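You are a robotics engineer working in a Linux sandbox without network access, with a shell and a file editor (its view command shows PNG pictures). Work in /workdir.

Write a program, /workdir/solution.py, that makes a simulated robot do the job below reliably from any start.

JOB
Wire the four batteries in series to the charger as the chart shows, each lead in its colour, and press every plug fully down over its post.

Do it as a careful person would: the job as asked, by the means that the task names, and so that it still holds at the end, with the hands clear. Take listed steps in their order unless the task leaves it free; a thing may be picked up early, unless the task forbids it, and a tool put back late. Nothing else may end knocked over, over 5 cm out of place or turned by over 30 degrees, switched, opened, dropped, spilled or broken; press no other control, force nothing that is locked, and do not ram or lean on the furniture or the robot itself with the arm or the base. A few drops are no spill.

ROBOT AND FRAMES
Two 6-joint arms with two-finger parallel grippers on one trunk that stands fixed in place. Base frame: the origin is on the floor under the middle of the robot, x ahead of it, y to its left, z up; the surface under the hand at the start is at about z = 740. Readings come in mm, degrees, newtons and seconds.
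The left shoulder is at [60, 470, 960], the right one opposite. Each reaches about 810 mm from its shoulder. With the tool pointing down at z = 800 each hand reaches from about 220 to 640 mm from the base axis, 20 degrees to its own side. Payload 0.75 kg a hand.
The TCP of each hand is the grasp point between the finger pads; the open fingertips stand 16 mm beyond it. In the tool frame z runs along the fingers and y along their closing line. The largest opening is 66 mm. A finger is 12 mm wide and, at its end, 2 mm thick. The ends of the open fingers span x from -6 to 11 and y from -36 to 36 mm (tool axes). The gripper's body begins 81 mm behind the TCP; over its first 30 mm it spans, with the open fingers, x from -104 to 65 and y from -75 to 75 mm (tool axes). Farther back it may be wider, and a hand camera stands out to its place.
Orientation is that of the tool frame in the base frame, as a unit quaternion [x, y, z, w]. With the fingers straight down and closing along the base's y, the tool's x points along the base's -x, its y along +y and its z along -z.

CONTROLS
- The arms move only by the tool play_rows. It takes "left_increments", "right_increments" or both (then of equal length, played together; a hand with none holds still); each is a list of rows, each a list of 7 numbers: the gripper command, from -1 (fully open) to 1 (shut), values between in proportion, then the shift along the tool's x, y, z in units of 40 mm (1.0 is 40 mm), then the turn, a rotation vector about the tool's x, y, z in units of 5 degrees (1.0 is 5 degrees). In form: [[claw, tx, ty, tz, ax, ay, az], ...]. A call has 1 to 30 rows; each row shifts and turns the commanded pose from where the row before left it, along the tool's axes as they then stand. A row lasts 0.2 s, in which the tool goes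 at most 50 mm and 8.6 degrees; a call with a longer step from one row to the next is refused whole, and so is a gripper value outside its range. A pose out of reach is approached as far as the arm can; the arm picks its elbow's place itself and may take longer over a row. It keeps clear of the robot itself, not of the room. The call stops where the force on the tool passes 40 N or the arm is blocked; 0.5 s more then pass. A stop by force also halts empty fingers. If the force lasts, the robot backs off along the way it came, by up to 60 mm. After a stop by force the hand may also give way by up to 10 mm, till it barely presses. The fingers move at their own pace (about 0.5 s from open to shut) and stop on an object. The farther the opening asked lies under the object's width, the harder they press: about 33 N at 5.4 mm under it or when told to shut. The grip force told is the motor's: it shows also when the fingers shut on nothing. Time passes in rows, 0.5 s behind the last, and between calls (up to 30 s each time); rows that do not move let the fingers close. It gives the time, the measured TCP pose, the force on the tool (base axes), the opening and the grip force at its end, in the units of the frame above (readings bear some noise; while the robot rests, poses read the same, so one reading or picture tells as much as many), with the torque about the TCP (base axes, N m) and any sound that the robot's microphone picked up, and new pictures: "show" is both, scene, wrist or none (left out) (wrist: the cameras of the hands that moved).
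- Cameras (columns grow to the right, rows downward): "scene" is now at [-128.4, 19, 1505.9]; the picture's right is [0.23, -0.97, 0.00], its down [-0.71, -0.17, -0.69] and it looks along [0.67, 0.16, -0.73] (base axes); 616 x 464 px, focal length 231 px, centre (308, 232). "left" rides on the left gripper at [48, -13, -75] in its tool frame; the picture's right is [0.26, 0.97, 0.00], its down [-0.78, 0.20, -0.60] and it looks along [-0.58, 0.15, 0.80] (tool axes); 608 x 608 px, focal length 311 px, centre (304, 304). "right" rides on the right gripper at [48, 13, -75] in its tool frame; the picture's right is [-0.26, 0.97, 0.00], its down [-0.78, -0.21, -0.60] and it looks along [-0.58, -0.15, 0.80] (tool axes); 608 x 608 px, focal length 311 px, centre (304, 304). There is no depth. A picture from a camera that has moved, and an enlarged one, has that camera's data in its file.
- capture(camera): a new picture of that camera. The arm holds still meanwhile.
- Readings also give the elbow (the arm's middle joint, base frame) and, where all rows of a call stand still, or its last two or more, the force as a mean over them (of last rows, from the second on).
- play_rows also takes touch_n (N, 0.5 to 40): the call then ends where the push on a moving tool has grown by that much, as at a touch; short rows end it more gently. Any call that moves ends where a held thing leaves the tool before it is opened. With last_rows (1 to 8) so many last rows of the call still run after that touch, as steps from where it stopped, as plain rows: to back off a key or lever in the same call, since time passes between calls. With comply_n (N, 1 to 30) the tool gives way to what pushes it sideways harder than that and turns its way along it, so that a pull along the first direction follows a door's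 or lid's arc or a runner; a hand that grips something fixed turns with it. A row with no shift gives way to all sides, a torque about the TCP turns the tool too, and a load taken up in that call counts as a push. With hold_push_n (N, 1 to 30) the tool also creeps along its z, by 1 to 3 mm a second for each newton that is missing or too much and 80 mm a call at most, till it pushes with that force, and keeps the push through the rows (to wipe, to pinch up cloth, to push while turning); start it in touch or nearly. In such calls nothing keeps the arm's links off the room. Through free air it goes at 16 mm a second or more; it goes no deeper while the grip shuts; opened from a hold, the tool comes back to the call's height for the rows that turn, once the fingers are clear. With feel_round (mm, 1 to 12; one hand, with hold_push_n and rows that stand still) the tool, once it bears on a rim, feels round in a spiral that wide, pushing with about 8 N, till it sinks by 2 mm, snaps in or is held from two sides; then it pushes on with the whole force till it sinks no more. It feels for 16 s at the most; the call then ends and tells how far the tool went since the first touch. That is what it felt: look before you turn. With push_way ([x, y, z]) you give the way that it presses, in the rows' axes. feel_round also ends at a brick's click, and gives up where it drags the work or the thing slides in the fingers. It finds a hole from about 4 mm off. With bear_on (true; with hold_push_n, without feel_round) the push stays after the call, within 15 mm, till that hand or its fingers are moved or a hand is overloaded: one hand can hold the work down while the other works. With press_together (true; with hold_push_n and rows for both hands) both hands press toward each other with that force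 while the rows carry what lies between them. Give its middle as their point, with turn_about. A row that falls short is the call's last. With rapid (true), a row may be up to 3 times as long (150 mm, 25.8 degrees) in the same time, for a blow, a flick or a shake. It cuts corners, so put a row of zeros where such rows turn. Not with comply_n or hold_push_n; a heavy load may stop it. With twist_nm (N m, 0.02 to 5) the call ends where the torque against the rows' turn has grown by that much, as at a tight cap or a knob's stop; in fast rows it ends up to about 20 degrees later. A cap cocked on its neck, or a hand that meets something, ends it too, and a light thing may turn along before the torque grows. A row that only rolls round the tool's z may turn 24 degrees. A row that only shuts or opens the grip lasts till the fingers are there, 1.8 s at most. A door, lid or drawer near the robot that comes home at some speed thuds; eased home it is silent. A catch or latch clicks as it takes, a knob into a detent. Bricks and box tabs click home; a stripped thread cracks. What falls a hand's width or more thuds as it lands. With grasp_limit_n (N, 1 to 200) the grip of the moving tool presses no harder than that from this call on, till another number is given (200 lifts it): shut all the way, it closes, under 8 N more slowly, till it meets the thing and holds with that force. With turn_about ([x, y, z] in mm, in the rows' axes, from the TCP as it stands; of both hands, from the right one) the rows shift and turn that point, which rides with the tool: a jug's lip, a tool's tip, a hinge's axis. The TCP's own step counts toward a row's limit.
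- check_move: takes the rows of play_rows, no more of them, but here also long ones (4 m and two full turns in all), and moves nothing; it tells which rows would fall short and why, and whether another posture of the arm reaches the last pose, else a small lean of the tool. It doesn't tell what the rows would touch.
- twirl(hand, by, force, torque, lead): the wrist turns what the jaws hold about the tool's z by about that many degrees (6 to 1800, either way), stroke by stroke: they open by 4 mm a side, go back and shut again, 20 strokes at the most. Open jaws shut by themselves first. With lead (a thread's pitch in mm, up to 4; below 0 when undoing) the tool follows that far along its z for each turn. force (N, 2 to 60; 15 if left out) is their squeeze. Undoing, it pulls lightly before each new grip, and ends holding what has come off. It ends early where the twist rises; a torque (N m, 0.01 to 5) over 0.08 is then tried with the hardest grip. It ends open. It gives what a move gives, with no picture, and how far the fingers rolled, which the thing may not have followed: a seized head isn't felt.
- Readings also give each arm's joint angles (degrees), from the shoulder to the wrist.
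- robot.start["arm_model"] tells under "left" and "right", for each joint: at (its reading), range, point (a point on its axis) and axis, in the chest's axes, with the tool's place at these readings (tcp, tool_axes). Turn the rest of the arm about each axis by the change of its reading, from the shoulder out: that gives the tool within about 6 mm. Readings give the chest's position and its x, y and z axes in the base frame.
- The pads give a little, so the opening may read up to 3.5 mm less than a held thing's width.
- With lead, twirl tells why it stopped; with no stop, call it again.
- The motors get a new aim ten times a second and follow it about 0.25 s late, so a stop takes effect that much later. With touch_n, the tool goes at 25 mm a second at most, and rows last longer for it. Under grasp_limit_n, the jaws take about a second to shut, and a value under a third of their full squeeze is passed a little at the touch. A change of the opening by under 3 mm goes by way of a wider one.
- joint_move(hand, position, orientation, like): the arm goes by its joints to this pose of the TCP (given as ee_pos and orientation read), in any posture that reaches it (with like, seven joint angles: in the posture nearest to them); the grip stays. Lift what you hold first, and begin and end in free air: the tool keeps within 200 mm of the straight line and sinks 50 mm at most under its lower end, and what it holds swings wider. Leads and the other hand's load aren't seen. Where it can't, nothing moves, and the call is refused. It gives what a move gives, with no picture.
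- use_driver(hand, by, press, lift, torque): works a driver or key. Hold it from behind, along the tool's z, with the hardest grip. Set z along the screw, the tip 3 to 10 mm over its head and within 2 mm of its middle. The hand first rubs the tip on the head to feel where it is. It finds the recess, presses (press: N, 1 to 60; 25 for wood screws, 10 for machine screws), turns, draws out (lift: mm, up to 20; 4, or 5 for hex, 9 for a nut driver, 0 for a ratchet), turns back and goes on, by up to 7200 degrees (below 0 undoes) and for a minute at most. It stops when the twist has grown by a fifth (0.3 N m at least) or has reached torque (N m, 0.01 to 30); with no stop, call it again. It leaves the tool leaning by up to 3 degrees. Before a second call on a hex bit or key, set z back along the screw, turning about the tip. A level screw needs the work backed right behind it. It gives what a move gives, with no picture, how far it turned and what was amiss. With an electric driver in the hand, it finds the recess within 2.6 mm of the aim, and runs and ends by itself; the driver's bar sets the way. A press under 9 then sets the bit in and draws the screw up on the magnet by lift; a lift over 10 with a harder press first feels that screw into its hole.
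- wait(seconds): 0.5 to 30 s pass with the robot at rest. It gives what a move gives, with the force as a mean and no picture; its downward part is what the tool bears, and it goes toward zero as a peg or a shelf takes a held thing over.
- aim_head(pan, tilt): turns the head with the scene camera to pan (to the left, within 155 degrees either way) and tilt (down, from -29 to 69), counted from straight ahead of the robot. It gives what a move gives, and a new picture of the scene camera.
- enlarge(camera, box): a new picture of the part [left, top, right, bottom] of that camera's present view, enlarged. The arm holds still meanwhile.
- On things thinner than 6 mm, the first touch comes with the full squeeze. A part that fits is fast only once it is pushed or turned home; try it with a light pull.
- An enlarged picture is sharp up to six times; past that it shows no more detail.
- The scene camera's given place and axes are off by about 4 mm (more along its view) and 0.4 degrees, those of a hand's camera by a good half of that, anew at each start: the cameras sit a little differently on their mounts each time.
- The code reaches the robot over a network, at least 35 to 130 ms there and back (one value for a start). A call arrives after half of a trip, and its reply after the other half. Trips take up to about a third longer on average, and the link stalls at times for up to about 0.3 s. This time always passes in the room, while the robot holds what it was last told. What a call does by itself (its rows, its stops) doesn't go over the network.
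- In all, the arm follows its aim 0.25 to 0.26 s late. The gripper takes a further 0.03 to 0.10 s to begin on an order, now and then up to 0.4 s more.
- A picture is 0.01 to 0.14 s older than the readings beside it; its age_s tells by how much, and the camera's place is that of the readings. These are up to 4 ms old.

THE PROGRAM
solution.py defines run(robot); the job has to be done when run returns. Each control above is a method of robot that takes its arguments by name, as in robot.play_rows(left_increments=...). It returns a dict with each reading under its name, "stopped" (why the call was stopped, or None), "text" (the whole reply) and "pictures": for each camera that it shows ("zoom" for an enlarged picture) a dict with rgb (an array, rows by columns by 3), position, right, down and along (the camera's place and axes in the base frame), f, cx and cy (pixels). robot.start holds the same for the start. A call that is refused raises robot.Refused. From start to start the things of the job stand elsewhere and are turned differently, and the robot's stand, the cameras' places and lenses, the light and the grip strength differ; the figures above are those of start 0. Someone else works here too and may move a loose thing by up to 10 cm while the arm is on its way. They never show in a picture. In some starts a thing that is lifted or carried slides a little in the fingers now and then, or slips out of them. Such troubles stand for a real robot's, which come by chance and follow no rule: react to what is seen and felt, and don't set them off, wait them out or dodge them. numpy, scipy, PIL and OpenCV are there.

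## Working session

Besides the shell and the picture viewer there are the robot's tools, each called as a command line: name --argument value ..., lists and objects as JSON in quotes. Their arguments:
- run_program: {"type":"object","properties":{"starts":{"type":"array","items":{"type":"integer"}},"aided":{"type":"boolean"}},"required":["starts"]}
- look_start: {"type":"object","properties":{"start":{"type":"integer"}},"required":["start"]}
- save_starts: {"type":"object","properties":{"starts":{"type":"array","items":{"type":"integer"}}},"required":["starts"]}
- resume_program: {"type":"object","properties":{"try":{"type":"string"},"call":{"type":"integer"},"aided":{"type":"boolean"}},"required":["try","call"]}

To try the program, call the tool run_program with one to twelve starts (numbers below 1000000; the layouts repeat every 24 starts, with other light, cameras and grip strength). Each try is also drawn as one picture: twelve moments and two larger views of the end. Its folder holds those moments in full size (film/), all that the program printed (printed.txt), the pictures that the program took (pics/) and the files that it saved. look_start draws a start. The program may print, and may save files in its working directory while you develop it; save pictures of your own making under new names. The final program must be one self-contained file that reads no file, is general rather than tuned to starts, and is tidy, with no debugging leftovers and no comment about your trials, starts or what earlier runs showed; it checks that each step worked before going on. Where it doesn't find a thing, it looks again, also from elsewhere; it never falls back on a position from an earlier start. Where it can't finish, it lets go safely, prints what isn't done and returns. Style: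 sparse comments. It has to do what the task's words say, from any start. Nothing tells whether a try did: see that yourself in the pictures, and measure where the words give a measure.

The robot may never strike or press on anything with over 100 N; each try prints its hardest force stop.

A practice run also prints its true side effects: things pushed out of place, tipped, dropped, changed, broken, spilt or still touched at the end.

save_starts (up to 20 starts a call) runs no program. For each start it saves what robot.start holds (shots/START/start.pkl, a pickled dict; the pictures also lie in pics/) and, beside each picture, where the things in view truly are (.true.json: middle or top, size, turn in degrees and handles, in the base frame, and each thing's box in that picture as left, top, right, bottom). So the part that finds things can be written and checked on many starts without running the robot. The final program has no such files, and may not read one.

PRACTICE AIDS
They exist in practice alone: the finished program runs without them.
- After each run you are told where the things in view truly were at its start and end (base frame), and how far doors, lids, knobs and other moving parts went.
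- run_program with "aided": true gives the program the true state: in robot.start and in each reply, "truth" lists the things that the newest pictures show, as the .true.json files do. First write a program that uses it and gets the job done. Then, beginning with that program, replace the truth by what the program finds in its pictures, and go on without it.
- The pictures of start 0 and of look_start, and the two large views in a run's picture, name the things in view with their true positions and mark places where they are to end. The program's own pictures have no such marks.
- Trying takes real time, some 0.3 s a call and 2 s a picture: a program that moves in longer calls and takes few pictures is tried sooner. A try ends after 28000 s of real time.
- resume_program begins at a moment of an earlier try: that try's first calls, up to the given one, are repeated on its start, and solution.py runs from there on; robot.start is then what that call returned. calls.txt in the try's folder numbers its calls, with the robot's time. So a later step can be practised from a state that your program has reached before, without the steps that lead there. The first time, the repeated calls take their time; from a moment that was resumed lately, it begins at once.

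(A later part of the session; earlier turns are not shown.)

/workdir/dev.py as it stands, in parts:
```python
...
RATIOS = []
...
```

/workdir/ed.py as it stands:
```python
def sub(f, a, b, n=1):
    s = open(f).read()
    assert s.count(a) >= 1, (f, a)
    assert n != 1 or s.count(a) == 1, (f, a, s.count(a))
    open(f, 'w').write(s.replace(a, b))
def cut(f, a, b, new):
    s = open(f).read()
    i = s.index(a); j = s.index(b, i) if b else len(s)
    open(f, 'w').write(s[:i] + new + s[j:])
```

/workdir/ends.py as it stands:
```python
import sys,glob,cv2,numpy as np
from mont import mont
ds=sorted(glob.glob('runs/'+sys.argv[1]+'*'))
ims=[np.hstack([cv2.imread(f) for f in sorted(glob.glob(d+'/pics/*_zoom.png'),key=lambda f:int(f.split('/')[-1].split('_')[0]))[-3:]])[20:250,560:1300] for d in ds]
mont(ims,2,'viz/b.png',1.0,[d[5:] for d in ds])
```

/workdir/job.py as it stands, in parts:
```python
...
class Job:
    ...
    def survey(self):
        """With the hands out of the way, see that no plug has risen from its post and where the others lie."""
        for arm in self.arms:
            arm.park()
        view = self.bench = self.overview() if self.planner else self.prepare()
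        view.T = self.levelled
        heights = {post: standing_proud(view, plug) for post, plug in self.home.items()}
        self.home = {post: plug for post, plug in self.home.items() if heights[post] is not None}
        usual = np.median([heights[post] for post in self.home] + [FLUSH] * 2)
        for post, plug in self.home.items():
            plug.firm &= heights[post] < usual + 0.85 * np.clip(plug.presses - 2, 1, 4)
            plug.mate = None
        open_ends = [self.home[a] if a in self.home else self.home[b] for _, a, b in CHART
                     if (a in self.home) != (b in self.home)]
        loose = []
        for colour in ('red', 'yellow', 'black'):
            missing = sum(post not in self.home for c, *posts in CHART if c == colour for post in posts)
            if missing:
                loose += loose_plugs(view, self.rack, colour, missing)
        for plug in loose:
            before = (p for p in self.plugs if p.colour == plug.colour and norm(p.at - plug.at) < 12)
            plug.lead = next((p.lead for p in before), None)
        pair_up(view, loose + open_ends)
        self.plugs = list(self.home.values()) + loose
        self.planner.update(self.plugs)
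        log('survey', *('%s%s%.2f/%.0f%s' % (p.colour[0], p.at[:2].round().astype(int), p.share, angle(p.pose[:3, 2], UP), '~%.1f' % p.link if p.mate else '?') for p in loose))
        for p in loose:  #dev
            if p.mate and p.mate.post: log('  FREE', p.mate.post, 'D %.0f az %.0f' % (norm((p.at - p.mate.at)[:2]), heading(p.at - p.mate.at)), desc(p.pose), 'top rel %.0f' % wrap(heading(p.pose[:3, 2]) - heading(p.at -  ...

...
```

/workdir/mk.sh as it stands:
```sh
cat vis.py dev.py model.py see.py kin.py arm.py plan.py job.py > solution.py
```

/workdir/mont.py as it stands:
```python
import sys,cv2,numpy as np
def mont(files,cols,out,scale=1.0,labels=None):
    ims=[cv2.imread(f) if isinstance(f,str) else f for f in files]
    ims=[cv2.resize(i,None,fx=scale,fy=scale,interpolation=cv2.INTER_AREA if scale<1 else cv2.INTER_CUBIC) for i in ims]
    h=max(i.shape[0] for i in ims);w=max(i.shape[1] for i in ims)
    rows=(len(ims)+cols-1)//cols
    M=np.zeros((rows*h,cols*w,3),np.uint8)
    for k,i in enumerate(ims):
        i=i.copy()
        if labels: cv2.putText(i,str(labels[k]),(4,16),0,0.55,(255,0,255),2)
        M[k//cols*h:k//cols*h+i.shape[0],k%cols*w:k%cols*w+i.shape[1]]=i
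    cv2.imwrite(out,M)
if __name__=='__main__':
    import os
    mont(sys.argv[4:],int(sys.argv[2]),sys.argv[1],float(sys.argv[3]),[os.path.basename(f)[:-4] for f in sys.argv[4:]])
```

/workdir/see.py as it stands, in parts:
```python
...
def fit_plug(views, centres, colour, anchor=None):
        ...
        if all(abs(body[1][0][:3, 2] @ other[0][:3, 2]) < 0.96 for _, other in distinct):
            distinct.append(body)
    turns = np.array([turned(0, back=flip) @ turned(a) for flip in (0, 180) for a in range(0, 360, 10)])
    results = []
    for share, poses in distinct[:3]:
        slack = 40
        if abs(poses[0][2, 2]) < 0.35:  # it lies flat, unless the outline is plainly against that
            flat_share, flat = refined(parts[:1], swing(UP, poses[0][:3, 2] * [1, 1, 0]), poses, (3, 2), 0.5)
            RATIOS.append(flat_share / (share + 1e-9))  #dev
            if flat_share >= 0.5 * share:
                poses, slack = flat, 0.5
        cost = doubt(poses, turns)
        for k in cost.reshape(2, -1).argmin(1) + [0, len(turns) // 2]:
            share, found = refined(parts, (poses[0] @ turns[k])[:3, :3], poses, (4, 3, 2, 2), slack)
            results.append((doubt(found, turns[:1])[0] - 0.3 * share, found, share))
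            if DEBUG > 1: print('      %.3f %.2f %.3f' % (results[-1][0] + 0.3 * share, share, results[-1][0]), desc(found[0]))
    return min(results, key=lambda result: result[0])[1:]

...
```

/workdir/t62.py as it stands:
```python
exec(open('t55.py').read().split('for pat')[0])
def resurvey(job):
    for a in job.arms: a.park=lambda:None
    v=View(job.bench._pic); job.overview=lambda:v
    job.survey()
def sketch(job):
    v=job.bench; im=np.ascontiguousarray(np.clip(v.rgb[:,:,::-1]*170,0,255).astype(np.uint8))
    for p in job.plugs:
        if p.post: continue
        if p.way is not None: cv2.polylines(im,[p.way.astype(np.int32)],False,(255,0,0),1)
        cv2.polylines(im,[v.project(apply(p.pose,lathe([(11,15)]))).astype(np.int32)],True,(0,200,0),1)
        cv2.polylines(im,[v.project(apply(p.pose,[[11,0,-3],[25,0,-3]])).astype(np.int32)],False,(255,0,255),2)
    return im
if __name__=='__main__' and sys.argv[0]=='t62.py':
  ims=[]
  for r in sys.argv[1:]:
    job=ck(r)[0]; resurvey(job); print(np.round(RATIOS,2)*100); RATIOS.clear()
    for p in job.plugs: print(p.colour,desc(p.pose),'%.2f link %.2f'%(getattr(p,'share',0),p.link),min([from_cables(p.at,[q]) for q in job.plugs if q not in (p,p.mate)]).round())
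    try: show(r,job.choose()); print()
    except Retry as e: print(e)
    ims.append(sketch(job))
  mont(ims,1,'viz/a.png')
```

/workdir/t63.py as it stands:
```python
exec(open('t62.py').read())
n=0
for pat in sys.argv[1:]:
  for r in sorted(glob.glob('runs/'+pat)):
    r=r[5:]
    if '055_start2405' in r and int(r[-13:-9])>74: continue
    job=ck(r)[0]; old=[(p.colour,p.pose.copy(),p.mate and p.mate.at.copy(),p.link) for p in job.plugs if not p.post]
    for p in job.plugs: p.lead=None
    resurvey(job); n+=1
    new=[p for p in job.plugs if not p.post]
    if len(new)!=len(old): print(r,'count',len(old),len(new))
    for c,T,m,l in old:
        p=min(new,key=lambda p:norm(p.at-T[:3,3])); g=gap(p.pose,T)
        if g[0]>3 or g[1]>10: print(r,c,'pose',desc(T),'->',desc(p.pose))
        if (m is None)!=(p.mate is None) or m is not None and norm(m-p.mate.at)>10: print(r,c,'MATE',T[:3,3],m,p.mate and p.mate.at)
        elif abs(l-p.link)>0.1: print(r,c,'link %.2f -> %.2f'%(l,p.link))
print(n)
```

```bash
cd /workdir; free -m; sed -i 's/^    resurvey(job); n+=1/    print(r,file=open("cur.txt","w")); resurvey(job); n+=1; __import__("gc").collect()/' t63.py; /usr/bin/time -f '%M KB' python3 -X faulthandler t63.py '053_start100*/ck*plan.pkl' || python3 -X faulthandler t63.py '053_start100*/ck*plan.pkl'; echo rc $?; cat cur.txt; dmesg 2>/dev/null | tail -3 | cut -c1-200
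```

```text
               total        used        free      shared  buff/cache   available
Mem:            3984         318        3534          13         352        3665
Swap:              0           0           0
053_start1001/ck_0058_plan.pkl red link 0.83 -> 0.95
053_start1001/ck_0058_plan.pkl red link 0.83 -> 0.95
053_start1001/ck_0091_plan.pkl red link 0.83 -> 0.95
053_start1001/ck_0091_plan.pkl red link 0.83 -> 0.95
053_start1001/ck_0123_plan.pkl red link 0.83 -> 0.95
053_start1001/ck_0123_plan.pkl red link 0.83 -> 0.95
053_start1001/ck_0157_plan.pkl red link 0.83 -> 0.95
053_start1001/ck_0157_plan.pkl red link 0.83 -> 0.95
053_start1001/ck_0193_plan.pkl red link 0.83 -> 0.95
053_start1001/ck_0193_plan.pkl red link 0.83 -> 0.95
053_start1001/ck_0238_plan.pkl red link 0.83 -> 0.95
053_start1001/ck_0238_plan.pkl red link 0.83 -> 0.95
053_start1001/ck_0301_plan.pkl red link 0.83 -> 0.95
053_start1001/ck_0301_plan.pkl red link 0.83 -> 0.95
053_start1008/ck_0486_plan.pkl yellow link 0.70 -> 0.95
053_start1008/ck_0486_plan.pkl yellow link 0.70 -> 0.95
58
rc 0
053_start1008/ck_0719_plan.pklbash: /usr/bin/time: No such file or directory
```

```bash
cd /workdir; cat > e7.py <<'EOF'
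from ed import *
sub('job.py', '''np.clip(plug.presses - 2, 1, 4)
            plug.mate = None
''', '''np.clip(plug.presses - 2, 1, 4)
        for plug in self.plugs:
            plug.mate = None
''')
sub('see.py', "            RATIOS.append(flat_share / (share + 1e-9))  #dev\n", "")
EOF
python3 e7.py; python3 t62.py 055_start2424/ck_0123_plan.pkl | grep ck_; python3 fin.py; cp solution.py final_e.py; sh mk.sh
```

```text
055_start2424/ck_0123_plan.pkl r yellow p[515.  -48.9 850. ] tilt 0 boot -124/0 top -0 -> 3 - lay -105 cost 15.3 az 180 tilt 30 False 
unused ['_', '__init__'] attrs []
undefined []
1900 lines; long: []
```

run_program --starts '[2405,2429,2453,2477,2465,2467]'

```text
start 2405: the program ran to its end; ended at 816 s after 406 calls; force stops 0; side effects: none; picture: runs/056_start2405/film.png
truly, at the start (base frame, mm): red lead middle [447.0, 306.0, 746.0]; red plug middle [472.0, 408.0, 755.0], turned -107.0 degrees; red plug middle [411.0, 206.0, 755.0], turned 73.0 degrees; yellow lead middle [358.0, 156.0, 746.0]; yellow plug middle [339.0, 259.0, 755.0], turned -77.0 degrees; yellow plug middle [386.0, 54.0, 755.0], turned 103.0 degrees; yellow lead middle [409.0, 33.0, 746.0]; yellow plug middle [382.0, 135.0, 755.0], turned -78.0 degrees; yellow plug middle [428.0, -71.0, 755.0], turned 103.0 degrees; yellow lead middle [358.0, -176.0, 746.0]; yellow plug middle [384.0, -73.0, 755.0], turned -102.0 degrees; yellow plug middle [342.0, -280.0, 755.0], turned 79.0 degrees; black lead middle [331.0, -266.0, 745.0]; black plug middle [322.0, -161.0, 755.0], turned -89.0 degrees; black plug middle [330.0, -371.0, 755.0], turned 93.0 degrees
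truly, at the end (base frame, mm): red lead middle [519.0, 177.0, 844.0]; red plug middle [551.0, 225.0, 850.0], turned 175.0 degrees; red plug middle [593.0, 133.0, 850.0], turned 171.0 degrees; yellow lead middle [536.0, -17.0, 855.0]; yellow plug middle [512.0, 33.0, 850.0], turned -109.0 degrees; yellow plug middle [593.0, -57.0, 850.0], turned 167.0 degrees; yellow lead middle [540.0, -118.0, 842.0]; yellow plug middle [511.0, -62.0, 850.0], turned -111.0 degrees; yellow plug middle [593.0, -154.0, 850.0], turned -163.0 degrees; yellow lead middle [510.0, 69.0, 856.0]; yellow plug middle [593.0, 36.0, 850.0], turned -166.0 degrees; yellow plug middle [509.0, 132.0, 850.0], turned -171.0 degrees; black lead middle [508.0, -203.0, 846.0]; black plug middle [551.0, -248.0, 850.0], turned -144.0 degrees; black plug middle [509.0, -150.0, 850.0], turned 151.0 degrees
All plugs are down on their posts.

start 2429: the program ran to its end; ended at 793 s after 396 calls; force stops 0; side effects: none; picture: runs/056_start2429/film.png
truly, at the start (base frame, mm): red lead middle [447.0, 306.0, 746.0]; red plug middle [472.0, 408.0, 755.0], turned -107.0 degrees; red plug middle [411.0, 206.0, 755.0], turned 73.0 degrees; yellow lead middle [358.0, 156.0, 746.0]; yellow plug middle [339.0, 259.0, 755.0], turned -77.0 degrees; yellow plug middle [386.0, 54.0, 755.0], turned 103.0 degrees; yellow lead middle [409.0, 33.0, 746.0]; yellow plug middle [382.0, 136.0, 755.0], turned -77.0 degrees; yellow plug middle [428.0, -70.0, 755.0], turned 103.0 degrees; yellow lead middle [359.0, -176.0, 746.0]; yellow plug middle [384.0, -73.0, 755.0], turned -102.0 degrees; yellow plug middle [342.0, -280.0, 755.0], turned 79.0 degrees; black lead middle [331.0, -266.0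, 745.0]; black plug middle [322.0, -161.0, 755.0], turned -89.0 degrees; black plug middle [331.0, -371.0, 755.0], turned 94.0 degrees
truly, at the end (base frame, mm): red lead middle [558.0, 171.0, 844.0]; red plug middle [552.0, 222.0, 850.0], turned -139.0 degrees; red plug middle [593.0, 136.0, 850.0], turned 141.0 degrees; yellow lead middle [546.0, -17.0, 844.0]; yellow plug middle [512.0, 33.0, 850.0], turned -101.0 degrees; yellow plug middle [593.0, -56.0, 850.0], turned 159.0 degrees; yellow lead middle [530.0, -147.0, 856.0]; yellow plug middle [512.0, -62.0, 850.0], turned -102.0 degrees; yellow plug middle [594.0, -155.0, 850.0], turned -134.0 degrees; yellow lead middle [510.0, 84.0, 843.0]; yellow plug middle [509.0, 132.0, 850.0], turned -170.0 degrees; yellow plug middle [594.0, 41.0, 850.0], turned 137.0 degrees; black lead middle [521.0, -208.0, 821.0]; black plug middle [551.0, -244.0, 850.0], turned 167.0 degrees; black plug middle [515.0, -156.0, 850.0], turned -61.0 degrees
Starting the step anew: the left arm stopped: stopped in row 6 (left hand): the held thing left the tool; the commanded pose is now the measured one
All plugs are down on their posts.

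start 2453: the program ran to its end; ended at 718 s after 369 calls; force stops 0; side effects: none; picture: runs/056_start2453/film.png
truly, at the start (base frame, mm): red lead middle [447.0, 306.0, 746.0]; red plug middle [472.0, 408.0, 755.0], turned -107.0 degrees; red plug middle [411.0, 206.0, 755.0], turned 73.0 degrees; yellow lead middle [358.0, 156.0, 746.0]; yellow plug middle [339.0, 259.0, 755.0], turned -77.0 degrees; yellow plug middle [386.0, 54.0, 755.0], turned 103.0 degrees; yellow lead middle [409.0, 33.0, 746.0]; yellow plug middle [382.0, 135.0, 755.0], turned -78.0 degrees; yellow plug middle [428.0, -71.0, 755.0], turned 103.0 degrees; yellow lead middle [358.0, -176.0, 746.0]; yellow plug middle [384.0, -73.0, 755.0], turned -102.0 degrees; yellow plug middle [342.0, -280.0, 755.0], turned 79.0 degrees; black lead middle [331.0, -266.0, 745.0]; black plug middle [322.0, -161.0, 755.0], turned -89.0 degrees; black plug middle [330.0, -371.0, 755.0], turned 93.0 degrees
truly, at the end (base frame, mm): red lead middle [519.0, 174.0, 845.0]; red plug middle [551.0, 225.0, 850.0], turned 178.0 degrees; red plug middle [592.0, 133.0, 850.0], turned 175.0 degrees; yellow lead middle [537.0, 54.0, 842.0]; yellow plug middle [597.0, 33.0, 850.0], turned -86.0 degrees; yellow plug middle [509.0, 130.0, 850.0], turned -143.0 degrees; yellow lead middle [546.0, -10.0, 845.0]; yellow plug middle [512.0, 33.0, 850.0], turned -101.0 degrees; yellow plug middle [593.0, -55.0, 850.0], turned 147.0 degrees; yellow lead middle [533.0, -149.0, 845.0]; yellow plug middle [594.0, -156.0, 850.0], turned -124.0 degrees; yellow plug middle [512.0, -62.0, 850.0], turned -102.0 degrees; black plug middle [552.0, -242.0, 850.0], turned 141.0 degrees; black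 plug middle [514.0, -157.0, 850.0], turned -72.0 degrees
All plugs are down on their posts.

start 2477: the program ran to its end; ended at 907 s after 478 calls; force stops 0; side effects: none; picture: runs/056_start2477/film.png
truly, at the start (base frame, mm): red lead middle [447.0, 306.0, 746.0]; red plug middle [472.0, 408.0, 755.0], turned -107.0 degrees; red plug middle [411.0, 206.0, 755.0], turned 73.0 degrees; yellow lead middle [358.0, 156.0, 746.0]; yellow plug middle [339.0, 259.0, 755.0], turned -77.0 degrees; yellow plug middle [386.0, 54.0, 755.0], turned 103.0 degrees; yellow lead middle [409.0, 33.0, 746.0]; yellow plug middle [382.0, 135.0, 755.0], turned -78.0 degrees; yellow plug middle [428.0, -71.0, 755.0], turned 103.0 degrees; yellow lead middle [358.0, -176.0, 746.0]; yellow plug middle [384.0, -73.0, 755.0], turned -102.0 degrees; yellow plug middle [342.0, -280.0, 755.0], turned 79.0 degrees; black lead middle [331.0, -266.0, 745.0]; black plug middle [322.0, -161.0, 755.0], turned -89.0 degrees; black plug middle [330.0, -371.0, 755.0], turned 93.0 degrees
truly, at the end (base frame, mm): red lead middle [519.0, 178.0, 843.0]; red plug middle [551.0, 226.0, 850.0], turned 173.0 degrees; red plug middle [593.0, 133.0, 850.0], turned 170.0 degrees; yellow lead middle [512.0, 66.0, 856.0]; yellow plug middle [593.0, 36.0, 850.0], turned -159.0 degrees; yellow plug middle [509.0, 132.0, 850.0], turned -168.0 degrees; yellow lead middle [544.0, -15.0, 845.0]; yellow plug middle [512.0, 33.0, 850.0], turned -100.0 degrees; yellow plug middle [593.0, -56.0, 850.0], turned 155.0 degrees; yellow lead middle [516.0, -136.0, 852.0]; yellow plug middle [593.0, -153.0, 850.0], turned -171.0 degrees; yellow plug middle [512.0, -62.0, 850.0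], turned -102.0 degrees; black lead middle [546.0, -211.0, 841.0]; black plug middle [554.0, -241.0, 850.0], turned 106.0 degrees; black plug middle [514.0, -157.0, 850.0], turned -71.0 degrees
Starting the step anew: the rack is not in sight
All plugs are down on their posts.

start 2465: the program ran to its end; ended at 745 s after 387 calls; force stops 0; side effects: none; picture: runs/056_start2465/film.png
truly, at the start (base frame, mm): red lead middle [362.0, 203.0, 746.0]; red plug middle [335.0, 305.0, 755.0], turned -78.0 degrees; red plug middle [380.0, 99.0, 755.0], turned 102.0 degrees; yellow lead middle [336.0, 151.0, 746.0]; yellow plug middle [355.0, 255.0, 755.0], turned -98.0 degrees; yellow plug middle [326.0, 45.0, 755.0], turned 82.0 degrees; yellow lead middle [433.0, -16.0, 746.0]; yellow plug middle [433.0, 89.0, 755.0], turned -92.0 degrees; yellow plug middle [425.0, -122.0, 755.0], turned 88.0 degrees; yellow lead middle [358.0, -154.0, 746.0]; yellow plug middle [334.0, -51.0, 755.0], turned -74.0 degrees; yellow plug middle [392.0, -254.0, 755.0], turned 106.0 degrees; black lead middle [453.0, -343.0, 746.0]; black plug middle [444.0, -238.0, 755.0], turned -88.0 degrees; black plug middle [453.0, -449.0, 755.0], turned 92.0 degrees
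truly, at the end (base frame, mm): red lead middle [519.0, 171.0, 839.0]; red plug middle [550.0, 225.0, 850.0], turned 180.0 degrees; red plug middle [592.0, 132.0, 850.0], turned -180.0 degrees; yellow lead middle [505.0, 73.0, 844.0]; yellow plug middle [508.0, 132.0, 850.0], turned -172.0 degrees; yellow plug middle [592.0, 37.0, 850.0], turned -179.0 degrees; yellow lead middle [541.0, -30.0, 845.0]; yellow plug middle [512.0, 33.0, 850.0], turned -97.0 degrees; yellow plug middle [593.0, -58.0, 850.0], turned -177.0 degrees; yellow lead middle [540.0, -115.0, 844.0]; yellow plug middle [593.0, -151.0, 850.0], turned 163.0 degrees; yellow plug middle [512.0, -62.0, 850.0], turned -102.0 degrees; black lead middle [533.0, -203.0, 820.0]; black plug middle [552.0, -242.0, 850.0], turned 140.0 degrees; black plug middle [514.0, -157.0, 850.0], turned -73.0 degrees
All plugs are down on their posts.

start 2467: the program ran to its end; ended at 675 s after 348 calls; force stops 0; side effects: none; picture: runs/056_start2467/film.png
truly, at the start (base frame, mm): red lead middle [352.0, 197.0, 745.0]; red plug middle [367.0, 301.0, 755.0], turned -101.0 degrees; red plug middle [328.0, 94.0, 755.0], turned 80.0 degrees; yellow lead middle [336.0, 108.0, 745.0]; yellow plug middle [365.0, 209.0, 756.0], turned -103.0 degrees; yellow plug middle [317.0, 4.0, 755.0], turned 78.0 degrees; yellow lead middle [417.0, 6.0, 746.0]; yellow plug middle [405.0, 110.0, 755.0], turned -86.0 degrees; yellow plug middle [420.0, -100.0, 755.0], turned 94.0 degrees; yellow lead middle [425.0, -254.0, 746.0]; yellow plug middle [366.0, -167.0, 755.0], turned -53.0 degrees; yellow plug middle [492.0, -336.0, 755.0], turned 127.0 degrees; black lead middle [444.0, -336.0,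 746.0]; black plug middle [426.0, -232.0, 755.0], turned -83.0 degrees; black plug middle [454.0, -441.0, 755.0], turned 98.0 degrees
truly, at the end (base frame, mm): red lead middle [519.0, 185.0, 844.0]; red plug middle [551.0, 225.0, 850.0], turned 179.0 degrees; red plug middle [593.0, 134.0, 850.0], turned 154.0 degrees; yellow lead middle [513.0, 68.0, 855.0]; yellow plug middle [593.0, 36.0, 850.0], turned -158.0 degrees; yellow plug middle [509.0, 132.0, 850.0], turned -173.0 degrees; yellow lead middle [542.0, -32.0, 851.0]; yellow plug middle [512.0, 33.0, 850.0], turned -104.0 degrees; yellow plug middle [593.0, -60.0, 850.0], turned -153.0 degrees; yellow lead middle [520.0, -142.0, 855.0]; yellow plug middle [512.0, -62.0, 850.0], turned -102.0 degrees; yellow plug middle [593.0, -154.0, 850.0], turned -163.0 degrees; black lead middle [496.0, -213.0, 864.0]; black plug middle [551.0, -245.0, 850.0], turned 175.0 degrees; black plug middle [511.0, -156.0, 850.0], turned -120.0 degrees
All plugs are down on their posts.
```

```bash
cd /workdir && python3 fin.py && cmp solution.py final_e.py; wc -l solution.py; python3 ends.py 056
```

```text
unused ['_', '__init__'] attrs []
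undefined []
1900 lines; long: []
1899 solution.py
```

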